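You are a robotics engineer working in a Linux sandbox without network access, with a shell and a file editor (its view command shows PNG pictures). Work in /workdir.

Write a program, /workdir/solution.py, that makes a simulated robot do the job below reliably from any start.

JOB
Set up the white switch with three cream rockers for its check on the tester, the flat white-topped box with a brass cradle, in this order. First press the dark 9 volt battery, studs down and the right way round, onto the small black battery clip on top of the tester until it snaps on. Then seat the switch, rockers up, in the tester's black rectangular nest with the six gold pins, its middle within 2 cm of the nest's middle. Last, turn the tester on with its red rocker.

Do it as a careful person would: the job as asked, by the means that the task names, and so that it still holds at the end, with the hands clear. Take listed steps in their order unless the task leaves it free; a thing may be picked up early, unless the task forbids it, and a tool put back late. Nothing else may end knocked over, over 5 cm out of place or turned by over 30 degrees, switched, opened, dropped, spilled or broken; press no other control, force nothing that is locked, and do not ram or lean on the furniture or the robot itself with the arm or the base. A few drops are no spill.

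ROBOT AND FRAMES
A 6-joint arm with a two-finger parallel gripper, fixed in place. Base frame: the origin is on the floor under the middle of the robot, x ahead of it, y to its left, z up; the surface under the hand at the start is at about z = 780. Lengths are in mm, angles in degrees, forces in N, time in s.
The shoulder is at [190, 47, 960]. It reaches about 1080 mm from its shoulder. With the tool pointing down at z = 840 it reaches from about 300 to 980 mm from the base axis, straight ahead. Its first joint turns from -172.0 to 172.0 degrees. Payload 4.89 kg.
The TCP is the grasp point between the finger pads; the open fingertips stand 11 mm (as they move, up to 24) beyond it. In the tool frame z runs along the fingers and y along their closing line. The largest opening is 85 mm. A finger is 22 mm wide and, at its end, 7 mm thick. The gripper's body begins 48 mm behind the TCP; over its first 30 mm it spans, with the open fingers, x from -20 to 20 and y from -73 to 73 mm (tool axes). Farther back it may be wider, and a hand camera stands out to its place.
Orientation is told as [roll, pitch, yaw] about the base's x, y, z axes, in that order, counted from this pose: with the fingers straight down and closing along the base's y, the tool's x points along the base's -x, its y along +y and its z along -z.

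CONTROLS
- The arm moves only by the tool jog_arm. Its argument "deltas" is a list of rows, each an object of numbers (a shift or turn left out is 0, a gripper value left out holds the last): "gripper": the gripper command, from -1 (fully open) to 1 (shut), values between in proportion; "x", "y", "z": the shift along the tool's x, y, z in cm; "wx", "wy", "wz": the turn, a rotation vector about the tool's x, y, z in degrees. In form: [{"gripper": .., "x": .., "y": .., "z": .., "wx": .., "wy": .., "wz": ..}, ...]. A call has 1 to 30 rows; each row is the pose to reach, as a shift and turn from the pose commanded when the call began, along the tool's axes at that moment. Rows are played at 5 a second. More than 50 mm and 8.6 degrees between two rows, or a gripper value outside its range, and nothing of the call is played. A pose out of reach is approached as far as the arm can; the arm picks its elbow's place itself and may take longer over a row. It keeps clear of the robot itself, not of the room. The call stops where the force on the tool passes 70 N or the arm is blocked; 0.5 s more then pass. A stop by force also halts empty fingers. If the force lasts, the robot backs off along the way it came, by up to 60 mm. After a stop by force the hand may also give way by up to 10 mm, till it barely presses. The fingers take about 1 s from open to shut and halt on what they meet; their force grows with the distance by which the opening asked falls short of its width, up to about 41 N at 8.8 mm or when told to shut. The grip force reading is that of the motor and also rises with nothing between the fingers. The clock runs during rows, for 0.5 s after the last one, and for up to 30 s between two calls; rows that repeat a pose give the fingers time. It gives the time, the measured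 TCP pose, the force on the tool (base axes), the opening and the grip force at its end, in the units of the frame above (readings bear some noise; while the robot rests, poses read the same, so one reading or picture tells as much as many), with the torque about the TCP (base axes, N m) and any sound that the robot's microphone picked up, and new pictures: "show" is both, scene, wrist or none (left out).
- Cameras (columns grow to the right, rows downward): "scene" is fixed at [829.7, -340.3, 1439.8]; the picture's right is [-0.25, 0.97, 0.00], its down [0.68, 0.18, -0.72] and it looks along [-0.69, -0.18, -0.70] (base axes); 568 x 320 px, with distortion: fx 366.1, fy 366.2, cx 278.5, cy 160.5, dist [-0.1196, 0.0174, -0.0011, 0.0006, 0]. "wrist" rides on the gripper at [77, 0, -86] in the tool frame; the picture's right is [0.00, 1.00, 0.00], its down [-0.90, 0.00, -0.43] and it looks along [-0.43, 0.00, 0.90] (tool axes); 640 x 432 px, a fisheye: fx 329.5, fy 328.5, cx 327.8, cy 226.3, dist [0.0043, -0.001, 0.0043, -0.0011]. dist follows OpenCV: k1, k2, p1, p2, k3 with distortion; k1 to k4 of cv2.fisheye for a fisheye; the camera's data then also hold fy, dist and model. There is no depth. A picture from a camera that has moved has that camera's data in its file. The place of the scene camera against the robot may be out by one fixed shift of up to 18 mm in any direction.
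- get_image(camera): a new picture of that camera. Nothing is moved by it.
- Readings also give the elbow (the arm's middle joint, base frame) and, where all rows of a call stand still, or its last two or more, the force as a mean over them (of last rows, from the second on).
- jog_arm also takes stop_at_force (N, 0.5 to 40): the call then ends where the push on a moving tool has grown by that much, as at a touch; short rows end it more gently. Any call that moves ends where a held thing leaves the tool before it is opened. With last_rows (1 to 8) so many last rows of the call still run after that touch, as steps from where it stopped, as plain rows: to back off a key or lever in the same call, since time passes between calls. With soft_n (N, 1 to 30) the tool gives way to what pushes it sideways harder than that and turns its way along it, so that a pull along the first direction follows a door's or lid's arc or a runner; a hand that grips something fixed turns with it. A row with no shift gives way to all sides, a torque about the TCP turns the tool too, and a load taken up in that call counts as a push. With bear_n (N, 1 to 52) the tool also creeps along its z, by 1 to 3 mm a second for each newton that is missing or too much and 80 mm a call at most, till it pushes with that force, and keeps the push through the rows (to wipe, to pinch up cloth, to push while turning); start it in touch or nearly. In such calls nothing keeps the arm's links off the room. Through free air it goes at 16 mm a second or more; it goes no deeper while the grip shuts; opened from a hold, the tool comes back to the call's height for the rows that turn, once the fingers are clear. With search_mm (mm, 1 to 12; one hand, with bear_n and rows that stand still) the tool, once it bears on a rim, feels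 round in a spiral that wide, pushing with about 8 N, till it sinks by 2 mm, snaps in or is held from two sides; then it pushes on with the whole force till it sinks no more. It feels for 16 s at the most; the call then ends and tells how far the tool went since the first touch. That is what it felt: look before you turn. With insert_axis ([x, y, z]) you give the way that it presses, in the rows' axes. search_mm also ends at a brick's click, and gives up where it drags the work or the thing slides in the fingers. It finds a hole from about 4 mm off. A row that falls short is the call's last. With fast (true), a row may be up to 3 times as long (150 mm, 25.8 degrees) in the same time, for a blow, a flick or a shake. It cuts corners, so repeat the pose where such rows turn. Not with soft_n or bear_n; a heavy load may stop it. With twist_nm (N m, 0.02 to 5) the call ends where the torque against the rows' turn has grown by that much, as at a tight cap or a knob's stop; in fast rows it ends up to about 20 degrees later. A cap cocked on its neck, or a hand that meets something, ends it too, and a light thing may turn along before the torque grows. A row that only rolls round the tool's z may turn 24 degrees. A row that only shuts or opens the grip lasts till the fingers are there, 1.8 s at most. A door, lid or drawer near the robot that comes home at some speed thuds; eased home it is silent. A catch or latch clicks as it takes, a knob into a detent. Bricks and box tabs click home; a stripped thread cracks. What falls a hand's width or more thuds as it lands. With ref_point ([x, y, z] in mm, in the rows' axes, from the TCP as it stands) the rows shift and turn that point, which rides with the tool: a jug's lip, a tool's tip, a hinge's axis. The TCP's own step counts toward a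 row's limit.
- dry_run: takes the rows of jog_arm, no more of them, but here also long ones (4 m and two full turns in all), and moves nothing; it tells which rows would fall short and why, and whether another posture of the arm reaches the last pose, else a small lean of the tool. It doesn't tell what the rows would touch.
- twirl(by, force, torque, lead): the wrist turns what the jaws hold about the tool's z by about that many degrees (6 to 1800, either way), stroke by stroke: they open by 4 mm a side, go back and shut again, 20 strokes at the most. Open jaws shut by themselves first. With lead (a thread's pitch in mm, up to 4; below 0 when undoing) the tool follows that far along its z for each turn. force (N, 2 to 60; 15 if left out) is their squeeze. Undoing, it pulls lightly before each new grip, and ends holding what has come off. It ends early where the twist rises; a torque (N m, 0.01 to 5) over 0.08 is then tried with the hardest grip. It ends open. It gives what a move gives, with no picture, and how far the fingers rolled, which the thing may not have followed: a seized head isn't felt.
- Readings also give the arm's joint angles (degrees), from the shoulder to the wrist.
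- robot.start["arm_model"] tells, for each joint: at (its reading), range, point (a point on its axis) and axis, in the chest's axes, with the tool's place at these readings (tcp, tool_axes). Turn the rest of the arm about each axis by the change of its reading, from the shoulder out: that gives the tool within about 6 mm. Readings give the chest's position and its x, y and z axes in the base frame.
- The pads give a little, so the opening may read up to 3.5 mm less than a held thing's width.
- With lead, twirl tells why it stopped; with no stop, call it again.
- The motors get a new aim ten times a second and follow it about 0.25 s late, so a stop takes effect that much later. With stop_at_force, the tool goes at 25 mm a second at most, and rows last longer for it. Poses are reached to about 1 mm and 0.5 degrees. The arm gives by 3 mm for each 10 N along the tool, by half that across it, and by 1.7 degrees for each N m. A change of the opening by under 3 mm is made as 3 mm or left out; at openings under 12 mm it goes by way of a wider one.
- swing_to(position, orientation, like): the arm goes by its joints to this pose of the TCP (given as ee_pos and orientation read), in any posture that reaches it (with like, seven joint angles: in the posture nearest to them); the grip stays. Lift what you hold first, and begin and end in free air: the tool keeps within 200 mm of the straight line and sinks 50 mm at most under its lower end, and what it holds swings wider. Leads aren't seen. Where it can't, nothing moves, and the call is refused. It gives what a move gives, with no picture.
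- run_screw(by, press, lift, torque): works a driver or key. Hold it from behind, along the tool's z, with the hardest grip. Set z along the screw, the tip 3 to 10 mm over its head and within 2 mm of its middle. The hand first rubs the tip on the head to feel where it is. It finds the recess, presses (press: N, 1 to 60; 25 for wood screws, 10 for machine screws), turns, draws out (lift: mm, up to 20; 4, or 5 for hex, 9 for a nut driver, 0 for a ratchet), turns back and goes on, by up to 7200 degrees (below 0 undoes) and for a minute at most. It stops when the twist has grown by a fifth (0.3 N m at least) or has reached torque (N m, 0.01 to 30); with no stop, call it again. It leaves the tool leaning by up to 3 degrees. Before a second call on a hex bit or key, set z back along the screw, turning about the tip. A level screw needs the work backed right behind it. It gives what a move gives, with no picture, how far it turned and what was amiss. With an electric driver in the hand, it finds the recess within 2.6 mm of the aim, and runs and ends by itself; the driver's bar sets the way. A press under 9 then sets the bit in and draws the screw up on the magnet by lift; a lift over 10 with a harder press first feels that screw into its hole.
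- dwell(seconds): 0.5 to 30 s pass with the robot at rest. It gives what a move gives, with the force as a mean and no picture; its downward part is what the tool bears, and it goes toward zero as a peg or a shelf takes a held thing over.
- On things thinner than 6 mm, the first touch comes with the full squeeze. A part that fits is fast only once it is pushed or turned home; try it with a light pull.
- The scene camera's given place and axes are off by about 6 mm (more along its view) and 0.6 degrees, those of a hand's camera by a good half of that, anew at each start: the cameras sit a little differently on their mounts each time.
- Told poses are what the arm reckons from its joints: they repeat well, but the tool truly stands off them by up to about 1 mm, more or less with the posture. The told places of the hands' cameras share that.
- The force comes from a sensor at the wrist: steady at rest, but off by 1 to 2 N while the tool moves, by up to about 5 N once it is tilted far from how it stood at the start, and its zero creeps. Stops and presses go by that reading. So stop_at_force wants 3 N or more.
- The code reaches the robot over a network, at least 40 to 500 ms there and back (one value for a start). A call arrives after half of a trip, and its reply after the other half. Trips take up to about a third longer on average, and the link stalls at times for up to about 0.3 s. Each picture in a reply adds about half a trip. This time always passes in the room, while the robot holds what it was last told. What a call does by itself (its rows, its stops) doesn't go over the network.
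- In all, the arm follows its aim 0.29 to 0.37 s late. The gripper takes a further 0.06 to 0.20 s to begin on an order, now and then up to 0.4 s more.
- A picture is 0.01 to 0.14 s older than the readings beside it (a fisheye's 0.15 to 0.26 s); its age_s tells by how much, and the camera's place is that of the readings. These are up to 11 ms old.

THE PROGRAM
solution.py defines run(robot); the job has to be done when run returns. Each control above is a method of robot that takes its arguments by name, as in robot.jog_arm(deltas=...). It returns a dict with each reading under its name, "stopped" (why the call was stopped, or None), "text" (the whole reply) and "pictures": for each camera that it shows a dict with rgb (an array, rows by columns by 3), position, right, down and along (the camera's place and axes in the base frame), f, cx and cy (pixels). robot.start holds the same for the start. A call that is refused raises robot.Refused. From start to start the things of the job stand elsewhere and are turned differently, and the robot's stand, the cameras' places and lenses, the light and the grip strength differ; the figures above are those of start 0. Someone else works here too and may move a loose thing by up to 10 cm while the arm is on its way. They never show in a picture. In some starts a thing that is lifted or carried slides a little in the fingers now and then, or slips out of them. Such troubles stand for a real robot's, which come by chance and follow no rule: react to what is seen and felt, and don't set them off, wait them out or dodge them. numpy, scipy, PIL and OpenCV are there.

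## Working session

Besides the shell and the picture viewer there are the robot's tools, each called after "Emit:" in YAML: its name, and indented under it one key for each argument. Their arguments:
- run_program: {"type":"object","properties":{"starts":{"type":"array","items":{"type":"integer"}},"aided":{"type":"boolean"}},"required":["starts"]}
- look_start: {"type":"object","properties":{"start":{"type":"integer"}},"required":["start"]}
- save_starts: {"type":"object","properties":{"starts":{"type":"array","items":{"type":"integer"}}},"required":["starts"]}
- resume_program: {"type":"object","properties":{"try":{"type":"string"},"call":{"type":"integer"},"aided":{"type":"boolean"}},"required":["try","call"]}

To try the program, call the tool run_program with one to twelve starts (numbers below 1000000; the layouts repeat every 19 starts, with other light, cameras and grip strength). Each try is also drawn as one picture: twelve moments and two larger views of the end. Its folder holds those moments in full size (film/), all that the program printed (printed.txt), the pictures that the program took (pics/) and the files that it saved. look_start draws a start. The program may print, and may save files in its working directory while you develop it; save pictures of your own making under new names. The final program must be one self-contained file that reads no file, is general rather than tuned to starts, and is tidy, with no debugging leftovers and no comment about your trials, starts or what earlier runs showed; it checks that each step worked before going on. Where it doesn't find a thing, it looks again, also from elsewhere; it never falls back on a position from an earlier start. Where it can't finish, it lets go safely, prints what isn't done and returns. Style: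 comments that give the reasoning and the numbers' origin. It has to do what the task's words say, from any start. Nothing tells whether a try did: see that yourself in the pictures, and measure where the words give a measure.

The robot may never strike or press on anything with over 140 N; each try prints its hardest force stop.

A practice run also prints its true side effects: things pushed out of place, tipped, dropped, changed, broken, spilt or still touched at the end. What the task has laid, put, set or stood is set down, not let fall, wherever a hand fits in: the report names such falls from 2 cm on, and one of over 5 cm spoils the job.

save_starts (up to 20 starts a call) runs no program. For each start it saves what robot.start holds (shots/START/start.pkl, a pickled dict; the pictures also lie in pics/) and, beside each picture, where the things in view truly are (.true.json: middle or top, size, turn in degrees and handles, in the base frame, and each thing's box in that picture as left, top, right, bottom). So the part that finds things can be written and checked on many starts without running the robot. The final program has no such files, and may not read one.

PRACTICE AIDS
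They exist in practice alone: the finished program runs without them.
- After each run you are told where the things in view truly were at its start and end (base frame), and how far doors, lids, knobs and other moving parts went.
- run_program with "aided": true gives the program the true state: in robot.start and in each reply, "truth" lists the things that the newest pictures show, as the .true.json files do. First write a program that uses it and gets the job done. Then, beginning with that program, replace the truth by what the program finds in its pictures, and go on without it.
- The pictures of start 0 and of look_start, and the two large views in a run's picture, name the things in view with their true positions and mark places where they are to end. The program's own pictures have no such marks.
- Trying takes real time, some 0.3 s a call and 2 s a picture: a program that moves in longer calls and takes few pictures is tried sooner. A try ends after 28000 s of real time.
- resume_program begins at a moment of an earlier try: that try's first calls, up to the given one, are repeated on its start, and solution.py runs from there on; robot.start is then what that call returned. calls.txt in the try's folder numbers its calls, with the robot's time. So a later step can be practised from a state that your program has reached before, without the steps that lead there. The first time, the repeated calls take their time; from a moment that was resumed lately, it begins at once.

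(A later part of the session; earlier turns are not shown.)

View /workdir/dev/m_scene0.png

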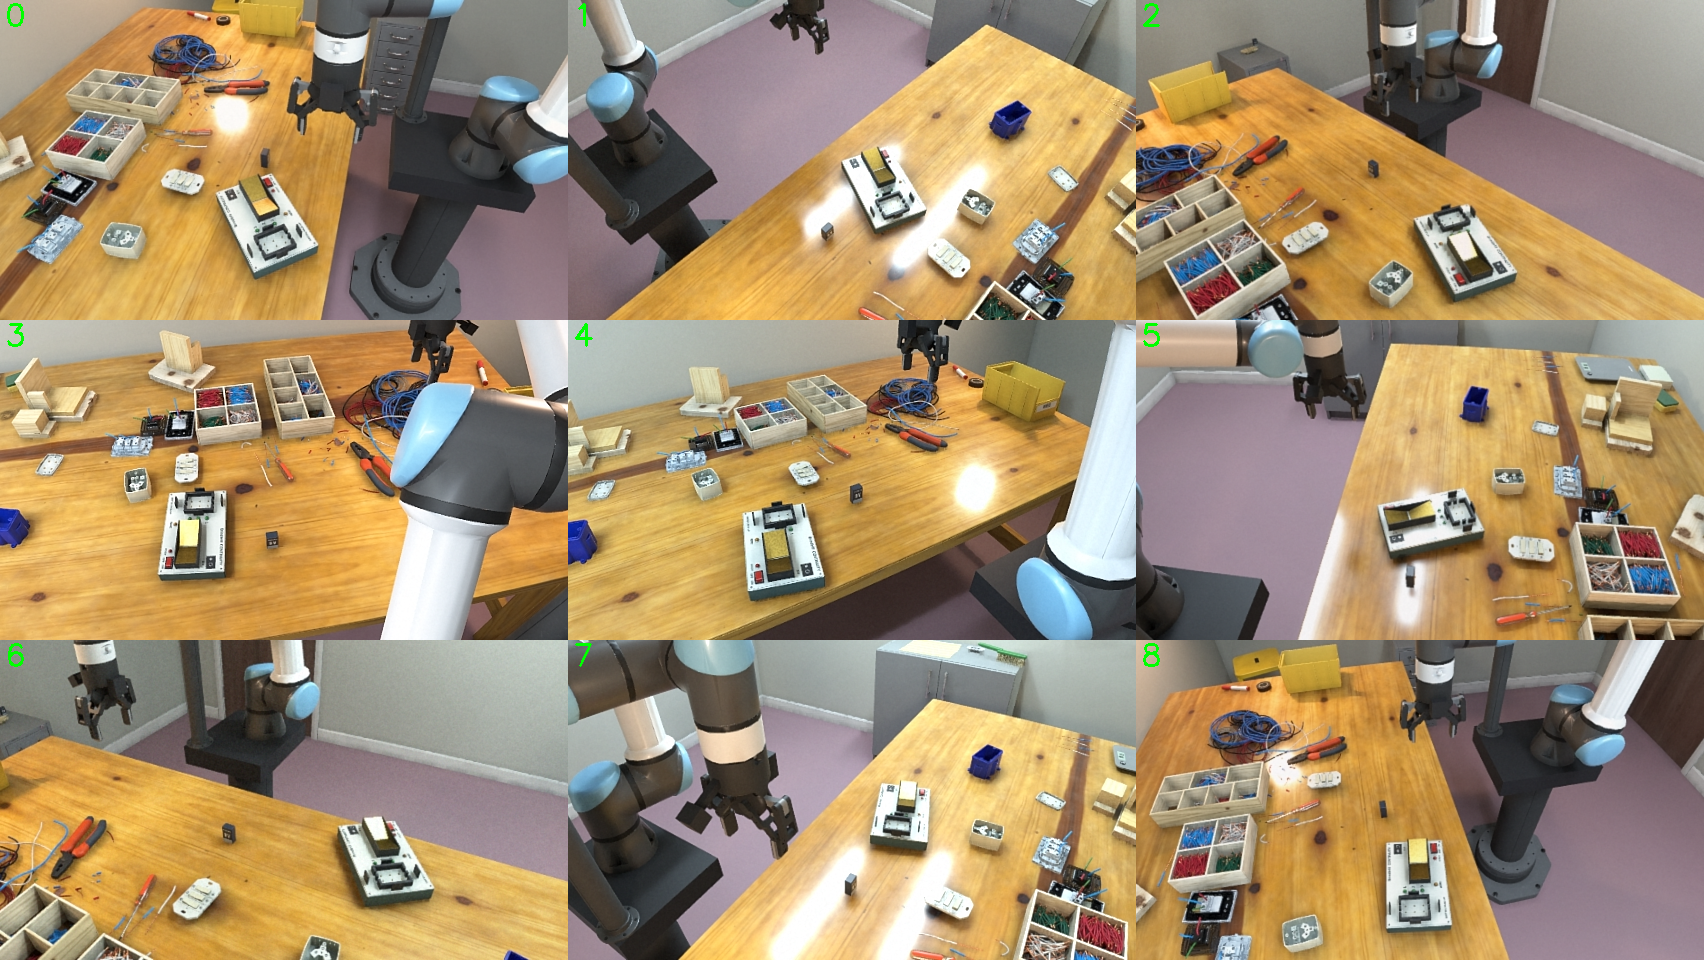

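View /workdir/dev/m_wrist0.png

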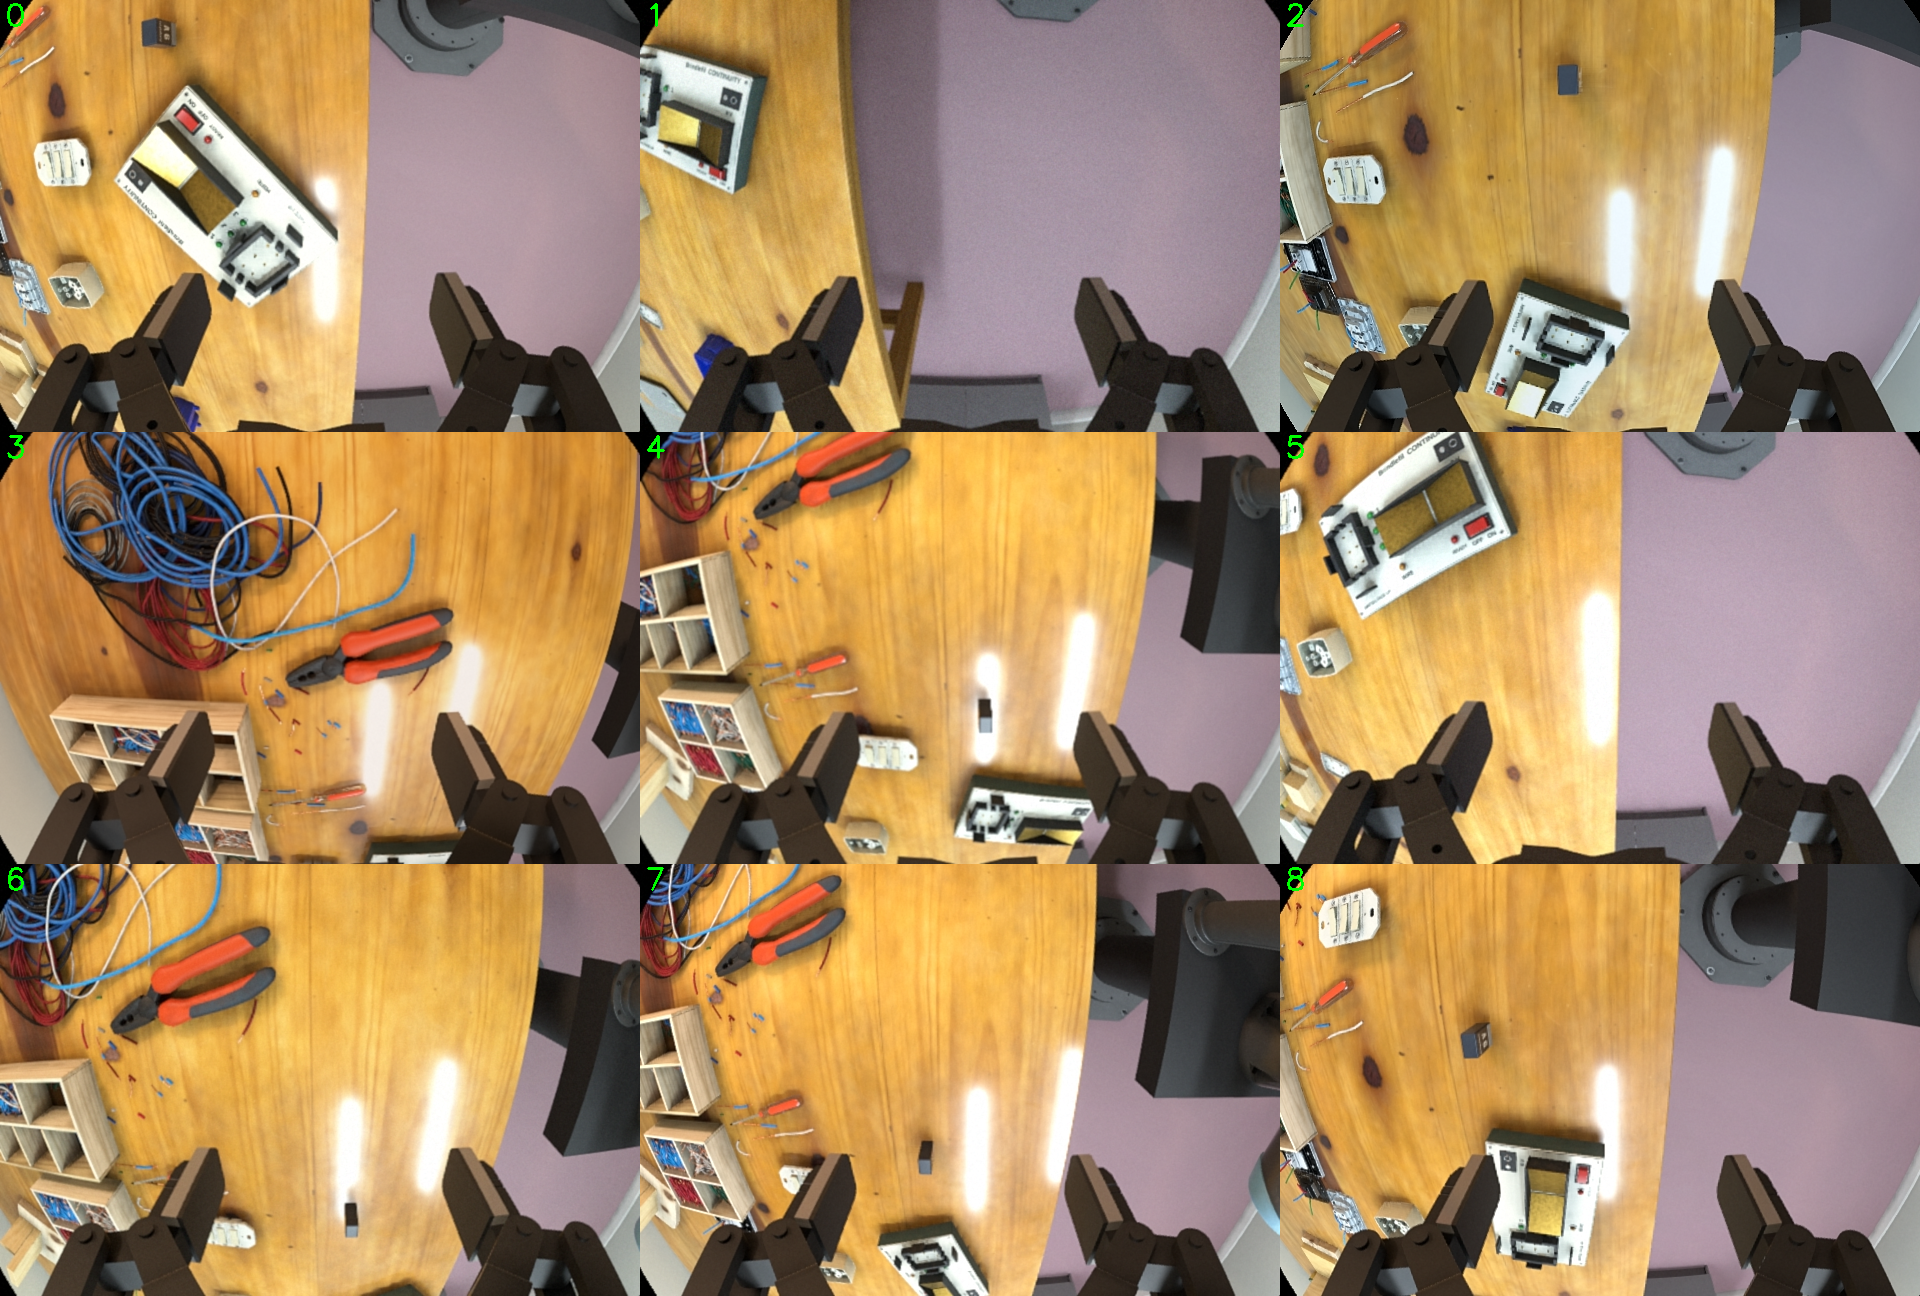

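```bash
cd /workdir; ls . dev
```

```text
.:
dev
pics
shots
start0

dev:
m_scene0.png
m_scene1.png
m_wrist0.png
m_wrist1.png
mont.py
```

View /workdir/dev/m_scene1.png

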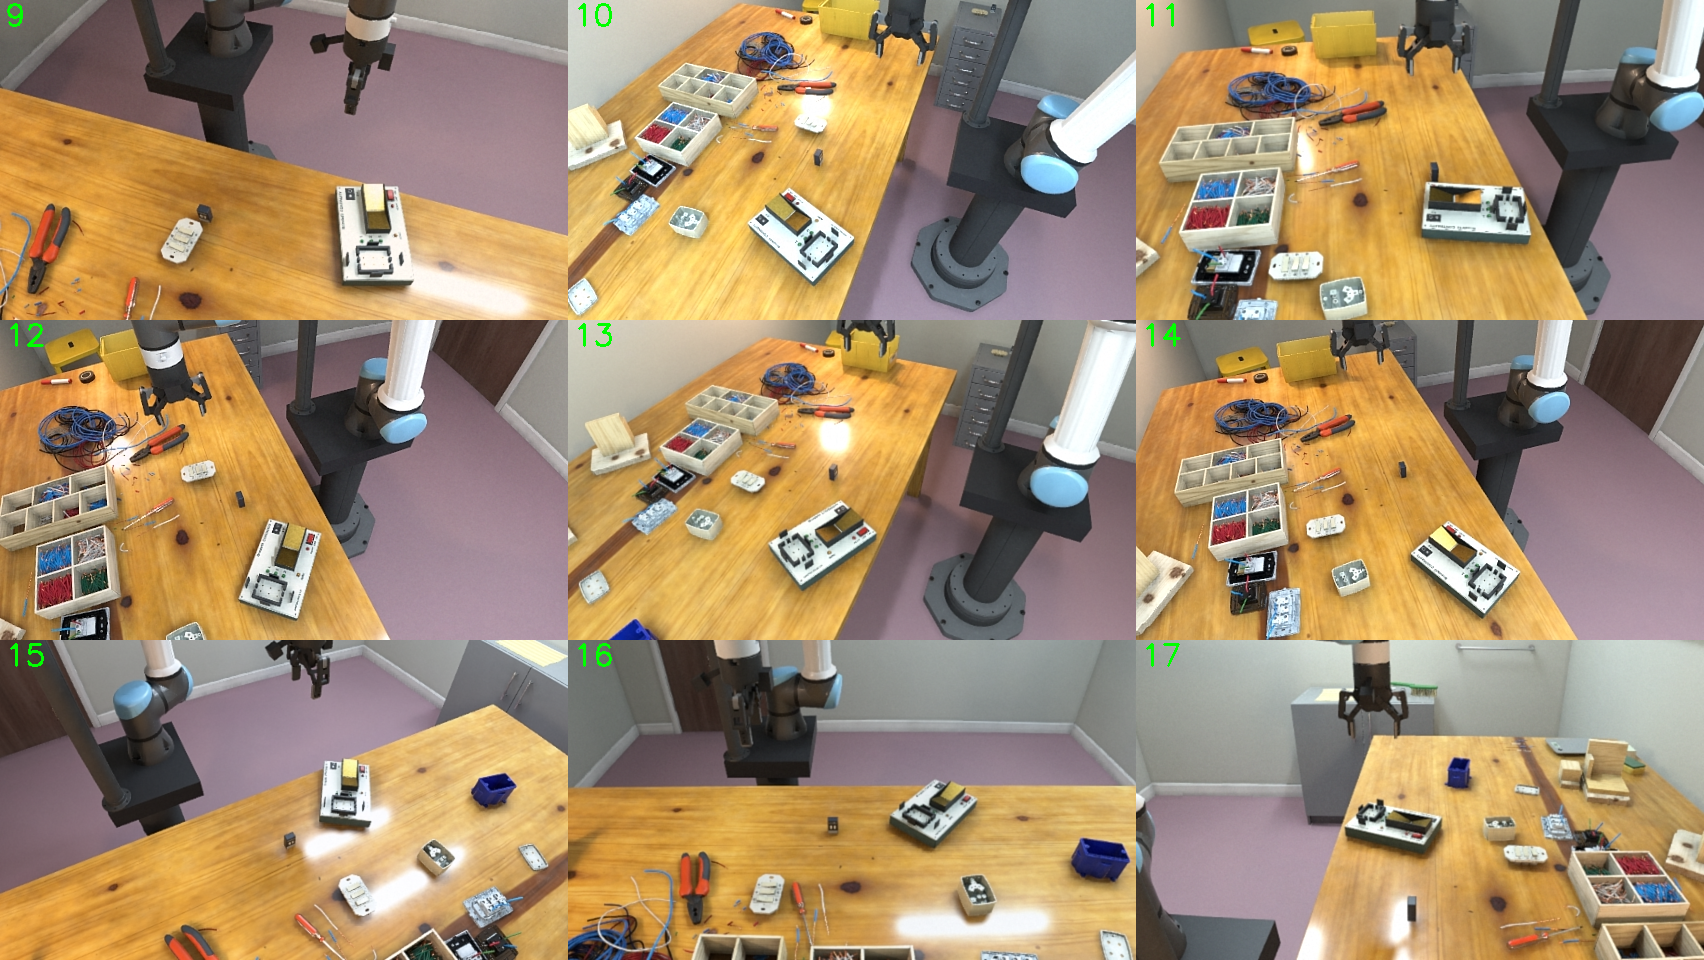

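```bash
cd /workdir; cat > dev/base.py <<'E'
import numpy as np, cv2, pickle, json
from scipy.spatial.transform import Rotation as Rot
R0=np.diag([-1.,1.,-1.])
def rot(o): return Rot.from_euler('xyz',o,degrees=True).as_matrix()@R0
def Rz(a): return Rot.from_euler('z',a,degrees=True).as_matrix()
class Arm:
    def __init__(s,robot):
        s.r=robot; s.last=robot.start
        s.p=np.array(s.last['ee_pos'],float); s.R=rot(s.last['orientation']); s.g=-1; s.log=[]
    def move(s,p,R=None,g=None,step=45,ang=8,hold=0,show=None,**kw):
        p=np.array(p,float); R=s.R if R is None else R
        while True:
            d=s.R.T@(p-s.p); w=Rot.from_matrix(s.R.T@R).as_rotvec(degrees=True)
            n=max(1,int(np.ceil(max(np.linalg.norm(d)/step,np.linalg.norm(w)/ang))))
            m=min(n,30-hold)
            rows=[]
            for i in list(range(1,m+1))+[m]*hold:
                f=i/n
                row=dict(zip(('x','y','z','wx','wy','wz'),map(float,[*(d*f/10),*(w*f)])))
                if g is not None: row['gripper']=g
                rows.append(row)
            a=dict(kw)
            if show and m==n: a['show']=show
            s.last=s.r.jog_arm(deltas=rows,**a)
            s.p=s.p+s.R@d*m/n; s.R=s.R@Rot.from_rotvec(w*m/n,degrees=True).as_matrix()
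            if s.last['stopped']:
                s.p=np.array(s.last['ee_pos'],float); s.R=rot(s.last['orientation'])
                return s.last
            if m==n: return s.last
    def snap(s,name,cam='wrist'):
        r=s.r.get_image(camera=cam)
        s.log.append((name,r,s.last))
        pickle.dump(s.log,open('log.pkl','wb'))
        return r
def T(r,name):
    for t in r['truth']:
        if t['name']==name: return t
E
cat dev/base.py > solution.py; cat >> solution.py <<'E'
def run(robot):
    a=Arm(robot)
    print(robot.start['truth'])
    te=T(robot.start,'continuity tester'); ba=T(robot.start,'9 volt battery'); sw=T(robot.start,'white triple switch')
    c=np.array(te['centre']); 
    def look(name,pt,h,yaw=0):
        R=Rz(yaw)@R0
        p=np.array(pt,float)+[0,0,h]
        r=a.move(p,R,hold=2); print(name,r['text']); r=a.snap(name); print(r['text'], r.keys())
    look('t0',c+Rz(0)@[0,0,0],170,0)
    Rt=Rz(te['yaw'])
    look('t1',c+Rt@[0,0,0],100,te['yaw']+180)
    look('clip',c+Rt@[75,50,0],55,te['yaw']+180)
    look('clip',c+Rt@[75,50,0],55,te['yaw']+90)
    look('nest',c+Rt@[-70,0,0],55,te['yaw']+90)
    look('nest',c+Rt@[-70,0,0],55,te['yaw']+180)
    look('rock',c+Rt@[75,-50,0],55,te['yaw']+180)
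    look('up',c,150,0)
    b=np.array(ba['centre'])
    look('bat',b,80,0)
    look('bat',b+[0,30,0],50,90)
    look('bat',b+[0,-30,0],50,-90)
    look('up',b,150,0)
    s=np.array(sw['centre'])
    look('sw',s,150,0)
    look('sw',s,50,0)
    look('sw',s,50,-90)
E
```

```text
(no output)
```

Emit:
run_program:
  starts: [0]
  aided: true

```text
start 0: the program ran to its end; ended at 43 s after 30 calls; force stops 0; side effects: none; picture: runs/002_start0/film.png
truly, at the start (base frame, mm): continuity tester middle [385.0, -480.0, 810.0], turned -140.0 degrees; white triple switch middle [322.0, -699.0, 792.0], turned 177.0 degrees; tester nest top [443.0, -440.0, 816.0], turned -140.0 degrees; tester power switch middle [290.0, -498.0, 819.0], turned to -7.0 degrees (shut -7.0, open 7.0); 9 volt battery middle [200.0, -530.0, 803.0], turned 180.0 degrees; white switch third rocker middle [323.0, -680.0, 804.0], turned to 7.0 degrees (shut -7.0, open 7.0); white switch second rocker middle [322.0, -699.0, 804.0], turned to 7.0 degrees (shut -7.0, open 7.0); white switch first rocker middle [321.0, -718.0, 804.0], turned to -7.0 degrees (shut -7.0, open 7.0)
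truly, at the end (base frame, mm): continuity tester middle [385.0, -480.0, 810.0], turned -140.0 degrees; white triple switch middle [322.0, -699.0, 792.0], turned 177.0 degrees; tester nest top [443.0, -440.0, 816.0], turned -140.0 degrees; tester power switch middle [290.0, -498.0, 819.0], turned to -7.0 degrees (shut -7.0, open 7.0); white switch second rocker middle [322.0, -699.0, 804.0], turned to 7.0 degrees (shut -7.0, open 7.0); white switch first rocker middle [321.0, -718.0, 804.0], turned to -7.0 degrees (shut -7.0, open 7.0); white switch third rocker middle [323.0, -680.0, 804.0], turned to 7.0 degrees (shut -7.0, open 7.0); single-stripped white lead middle [187.0, -765.0, 782.0], turned 102.0 degrees; single-stripped blue lead middle [170.0, -812.0, 782.0], turned 89.0 degrees; clear-handled screwdriver middle [145.0, -784.0, 788.0], turned -73.0 degrees; hooked white wire middle [224.0, -861.0, 782.0], turned 29.0 degrees; cream surface socket middle [508.0, -749.0, 800.0], turned -174.0 degrees; 9 volt battery middle [200.0, -530.0, 803.0], turned 180.0 degrees; short white wire middle [236.0, -937.0, 832.0], turned -60.0 degrees; square wire tray middle [261.0, -977.0, 810.0], turned -180.0 degrees; short red wire middle [310.0, -989.0, 832.0], turned -172.0 degrees
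truly, parts that move: tester power switch turns from -7 (shut) to 7 (open) degrees: -7 at the start, -7 to -7 on the way, -7 at the end; white switch third rocker turns from -7 (shut) to 7 (open) degrees: 7 at the start, 7 to 7 on the way, 7 at the end; white switch second rocker turns from -7 (shut) to 7 (open) degrees: 7 at the start, 7 to 7 on the way, 7 at the end; white switch first rocker turns from -7 (shut) to 7 (open) degrees: -7 at the start, -7 to -7 on the way, -7 at the end; sprung contact pin slides from 0 (shut) to 2 (open) mm: -0 at the start, -0 to -0 on the way, -0 at the end; pliers handle turns from 0 (shut) to 30 (open) degrees: 0 at the start, 0 to 0 on the way, 0 at the end
 [0.3, 0.1, -0.2]
mean force: [0.26, 0.11, 0.04]
torque: [-0.01, 0.06, 0.02]
gripper_width: 85.2
finger_force: 0.0
joint angles: [-89.6, 22.8, 0.0, 107.8, 130.5, 90.2, 3.9]
elbow: [68.0, -165.0, 1351.9]
joints allow a turn about the tool's z of: [170.0, -180.0]
chest position: [-0.0, -0.1, 960.0]
chest axes: [[1.0, 0.0, 0.0], [0.0, 1.0, 0.0], [0.0, 0.0, 1.0]]
taken dict_keys(['stopped', 'text', 'taken', 'truth', 'pictures'])
up clock: 34.9
ee_pos: [199.8, -530.7, 954.0]
orientation: [0.0, 0.2, -3.7]
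wrist_force: [0.3, -0.1, -0.3]
mean force: [0.3, 0.05, -0.13]
torque: [0.02, 0.05, 0.01]
gripper_width: 85.2
finger_force: 0.1
joint angles: [-89.3, 11.5, 0.0, 105.9, 117.3, 90.2, -85.6]
elbow: [67.9, -84.0, 1376.8]
joints allow a turn about the tool's z of: [260.0, -90.0]
chest position: [-0.0, -0.1, 960.0]
chest axes: [[1.0, 0.0, 0.0], [0.0, 1.0, 0.0], [0.0, 0.0, 1.0]]
taken dict_keys(['stopped', 'text', 'taken', 'truth', 'pictures'])
sw clock: 37.1
ee_pos: [311.0, -707.1, 942.7]
orientation: [0.1, 0.2, -3.7]
wrist_force: [0.1, 0.2, 0.2]
mean force: [0.59, -0.4, 0.15]
torque: [-0.03, 0.05, -0.01]
gripper_width: 85.2
finger_force: 0.2
joint angles: [-80.7, 38.1, 0.0, 68.1, 106.1, 90.2, -76.9]
elbow: [109.0, -258.0, 1293.9]
joints allow a turn about the tool's z of: [250.0, -90.0]
chest position: [-0.0, -0.1, 960.0]
chest axes: [[1.0, 0.0, 0.0], [0.0, 1.0, 0.0], [0.0, 0.0, 1.0]]
taken dict_keys(['stopped', 'text', 'taken', 'truth', 'pictures'])
sw clock: 39.0
ee_pos: [310.1, -707.8, 843.1]
orientation: [0.0, 0.2, -3.7]
wrist_force: [0.1, 0.5, 0.4]
mean force: [0.25, 0.06, 0.04]
torque: [-0.08, 0.01, 0.02]
gripper_width: 85.2
finger_force: 0.0
joint angles: [-80.7, 43.5, 0.0, 74.4, 117.8, 90.2, -77.0]
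elbow: [113.9, -287.0, 1267.9]
joints allow a turn about the tool's z of: [250.0, -90.0]
chest position: [-0.0, -0.1, 960.0]
chest axes: [[1.0, 0.0, 0.0], [0.0, 1.0, 0.0], [0.0, 0.0, 1.0]]
taken dict_keys(['stopped', 'text', 'taken', 'truth', 'pictures'])
sw clock: 42.7
ee_pos: [310.3, -707.8, 842.8]
orientation: [-0.1, 0.2, -93.6]
wrist_force: [0.2, 0.2, 0.2]
mean force: [0.21, 0.21, 0.23]
torque: [-0.01, 0.03, 0.01]
gripper_width: 85.2
finger_force: 0.2
joint angles: [-80.8, 43.5, 0.0, 74.3, 117.6, 90.0, 12.8]
elbow: [113.9, -288.0, 1268.1]
joints allow a turn about the tool's z of: [160.0, -180.0]
chest position: [-0.0, -0.1, 960.0]
chest axes: [[1.0, 0.0, 0.0], [0.0, 1.0, 0.0], [0.0, 0.0, 1.0]]
taken dict_keys(['stopped', 'text', 'taken', 'truth', 'pictures'])
```

```bash
cd /workdir; ls -R runs/002_start0 | head -70; cut -c1-300 runs/002_start0/calls.txt; grep -E "clock|ee_pos|orient|joint|short|reach" runs/002_start0/printed.txt | cut -c1-250
```

```text
runs/002_start0:
calls.txt
film
film.png
log.pkl
pics
printed.txt
solution.py

runs/002_start0/film:
00_0s.png
01_6s.png
02_6s.png
03_12s.png
04_17s.png
05_25s.png
06_25s.png
07_31s.png
08_37s.png
09_43s.png
10_43s.png
11_43s.png

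runs/002_start0/pics:
000_scene.json
000_scene.png
000_wrist.json
000_wrist.png
002_wrist.json
002_wrist.png
004_wrist.json
004_wrist.png
007_wrist.json
007_wrist.png
009_wrist.json
009_wrist.png
012_wrist.json
012_wrist.png
014_wrist.json
014_wrist.png
017_wrist.json
017_wrist.png
019_wrist.json
019_wrist.png
021_wrist.json
021_wrist.png
024_wrist.json
024_wrist.png
027_wrist.json
027_wrist.png
029_wrist.json
029_wrist.png
032_wrist.json
032_wrist.png
034_wrist.json
034_wrist.png
037_wrist.json
037_wrist.png
1 1.7 s jog_arm
2 1.8 s get_image
3 4.0 s jog_arm
4 4.1 s get_image
5 5.8 s jog_arm
6 5.9 s get_image
7 9.5 s jog_arm
8 9.6 s get_image
9 11.6 s jog_arm
10 11.7 s get_image
11 15.2 s jog_arm
12 15.3 s get_image
13 17.3 s jog_arm
14 17.4 s get_image
15 19.6 s jog_arm
16 19.6 s get_image
17 21.9 s jog_arm
18 21.9 s get_image
19 25.1 s jog_arm
20 25.2 s get_image
21 31.0 s jog_arm
22 31.3 s get_image
23 34.9 s jog_arm
24 34.9 s get_image
25 37.1 s jog_arm
26 37.2 s get_image
27 39.0 s jog_arm
28 39.1 s get_image
29 42.7 s jog_arm
30 42.7 s get_image
t0 clock: 1.7
ee_pos: [385.1, -479.7, 980.0]
orientation: [0.0, 0.0, 0.0]
joint angles: [-69.2, 13.9, 0.0, 98.7, 112.6, 90.0, -69.2]
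joints allow a turn about the tool's z of: [240.0, -100.0]
t1 clock: 4.0
ee_pos: [385.1, -480.0, 910.1]
orientation: [0.1, 0.0, 40.0]
joint angles: [-69.2, 18.4, 0.0, 104.2, 122.4, 90.1, -109.2]
joints allow a turn about the tool's z of: [280.0, -60.0]
clip clock: 5.8
ee_pos: [359.5, -566.4, 865.1]
orientation: [0.1, 0.0, 40.0]
joint angles: [-74.2, 29.0, 0.0, 96.0, 124.8, 90.1, -114.2]
joints allow a turn about the tool's z of: [290.0, -60.0]
clip clock: 9.5
ee_pos: [359.5, -566.3, 865.2]
orientation: [0.0, 0.0, -50.2]
joint angles: [-74.2, 28.9, 0.0, 96.1, 125.0, 90.0, -24.0]
joints allow a turn about the tool's z of: [200.0, -150.0]
nest clock: 11.6
ee_pos: [438.7, -434.5, 865.0]
orientation: [0.0, 0.0, -50.2]
joint angles: [-62.4, 21.7, 0.0, 107.5, 129.2, 90.0, -12.2]
joints allow a turn about the tool's z of: [180.0, -160.0]
nest clock: 15.2
ee_pos: [438.7, -434.6, 864.9]
orientation: [0.2, 0.0, 40.1]
joint angles: [-62.4, 21.8, 0.0, 107.4, 129.0, 90.0, -102.4]
joints allow a turn about the tool's z of: [270.0, -70.0]
rock clock: 17.3
ee_pos: [295.5, -489.8, 864.6]
orientation: [0.2, 0.0, 40.0]
joint angles: [-78.6, 18.0, 0.0, 113.0, 130.8, 90.1, -118.6]
joints allow a turn about the tool's z of: [290.0, -50.0]
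up clock: 19.6
ee_pos: [384.8, -480.0, 960.3]
orientation: [-0.2, 0.1, 0.0]
joint angles: [-69.2, 15.0, 0.0, 100.5, 115.6, 90.1, -69.3]
joints allow a turn about the tool's z of: [240.0, -100.0]
bat clock: 21.9
ee_pos: [199.9, -529.7, 882.7]
orientation: [-0.2, 0.1, 0.1]
joint angles: [-89.3, 16.8, 0.0, 111.4, 128.4, 90.1, -89.4]
joints allow a turn about the tool's z of: [260.0, -80.0]
bat clock: 25.1
ee_pos: [201.8, -501.3, 854.8]
orientation: [-0.1, 0.0, 86.4]
joint angles: [-89.1, 16.4, 0.0, 117.4, 133.8, 89.9, -175.5]
out of reach, approached as far as the arm can: row 12 (row 12: joint 6 at its end (1 is at the shoulder); short by 2.0 mm and 4.0 degrees)
joints allow a turn about the tool's z of: [350.0, 0.0]
bat clock: 31.0
ee_pos: [197.4, -560.8, 854.3]
orientation: [-0.2, 0.1, -93.5]
joint angles: [-89.6, 22.8, 0.0, 107.8, 130.5, 90.2, 3.9]
joints allow a turn about the tool's z of: [170.0, -180.0]
up clock: 34.9
ee_pos: [199.8, -530.7, 954.0]
orientation: [0.0, 0.2, -3.7]
joint angles: [-89.3, 11.5, 0.0, 105.9, 117.3, 90.2, -85.6]
joints allow a turn about the tool's z of: [260.0, -90.0]
sw clock: 37.1
ee_pos: [311.0, -707.1, 942.7]
orientation: [0.1, 0.2, -3.7]
joint angles: [-80.7, 38.1, 0.0, 68.1, 106.1, 90.2, -76.9]
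joints allow a turn about the tool's z of: [250.0, -90.0]
sw clock: 39.0
ee_pos: [310.1, -707.8, 843.1]
orientation: [0.0, 0.2, -3.7]
joint angles: [-80.7, 43.5, 0.0, 74.4, 117.8, 90.2, -77.0]
joints allow a turn about the tool's z of: [250.0, -90.0]
sw clock: 42.7
ee_pos: [310.3, -707.8, 842.8]
orientation: [-0.1, 0.2, -93.6]
joint angles: [-80.8, 43.5, 0.0, 74.3, 117.6, 90.0, 12.8]
joints allow a turn about the tool's z of: [160.0, -180.0]
```

```bash
cd /workdir; cat > dev/tile.py <<'E'
import sys, cv2, numpy as np
out=sys.argv[1]; n=int(sys.argv[2]); sc=float(sys.argv[3]); fs=sys.argv[4:]
ims=[]
for f in fs:
    im=cv2.imread(f); im=cv2.resize(im,(int(640*sc),int(432*sc)),interpolation=cv2.INTER_CUBIC)
    cv2.putText(im,f.split('/')[-1][:3],(5,20),0,0.6,(0,255,0),2); ims.append(im)
while len(ims)%n: ims.append(ims[0]*0)
cv2.imwrite(out,np.vstack([np.hstack(ims[i:i+n]) for i in range(0,len(ims),n)]))
E
P=runs/002_start0/pics; python3 dev/tile.py dev/a.png 2 1.5 $P/004_wrist.png $P/007_wrist.png $P/009_wrist.png $P/012_wrist.png;  python3 dev/tile.py dev/b.png 2 1.5 $P/014_wrist.png $P/017_wrist.png $P/021_wrist.png $P/024_wrist.png; python3 dev/tile.py dev/c.png 2 1.5 $P/027_wrist.png $P/032_wrist.png $P/034_wrist.png $P/037_wrist.png
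```

```text
(no output)
```

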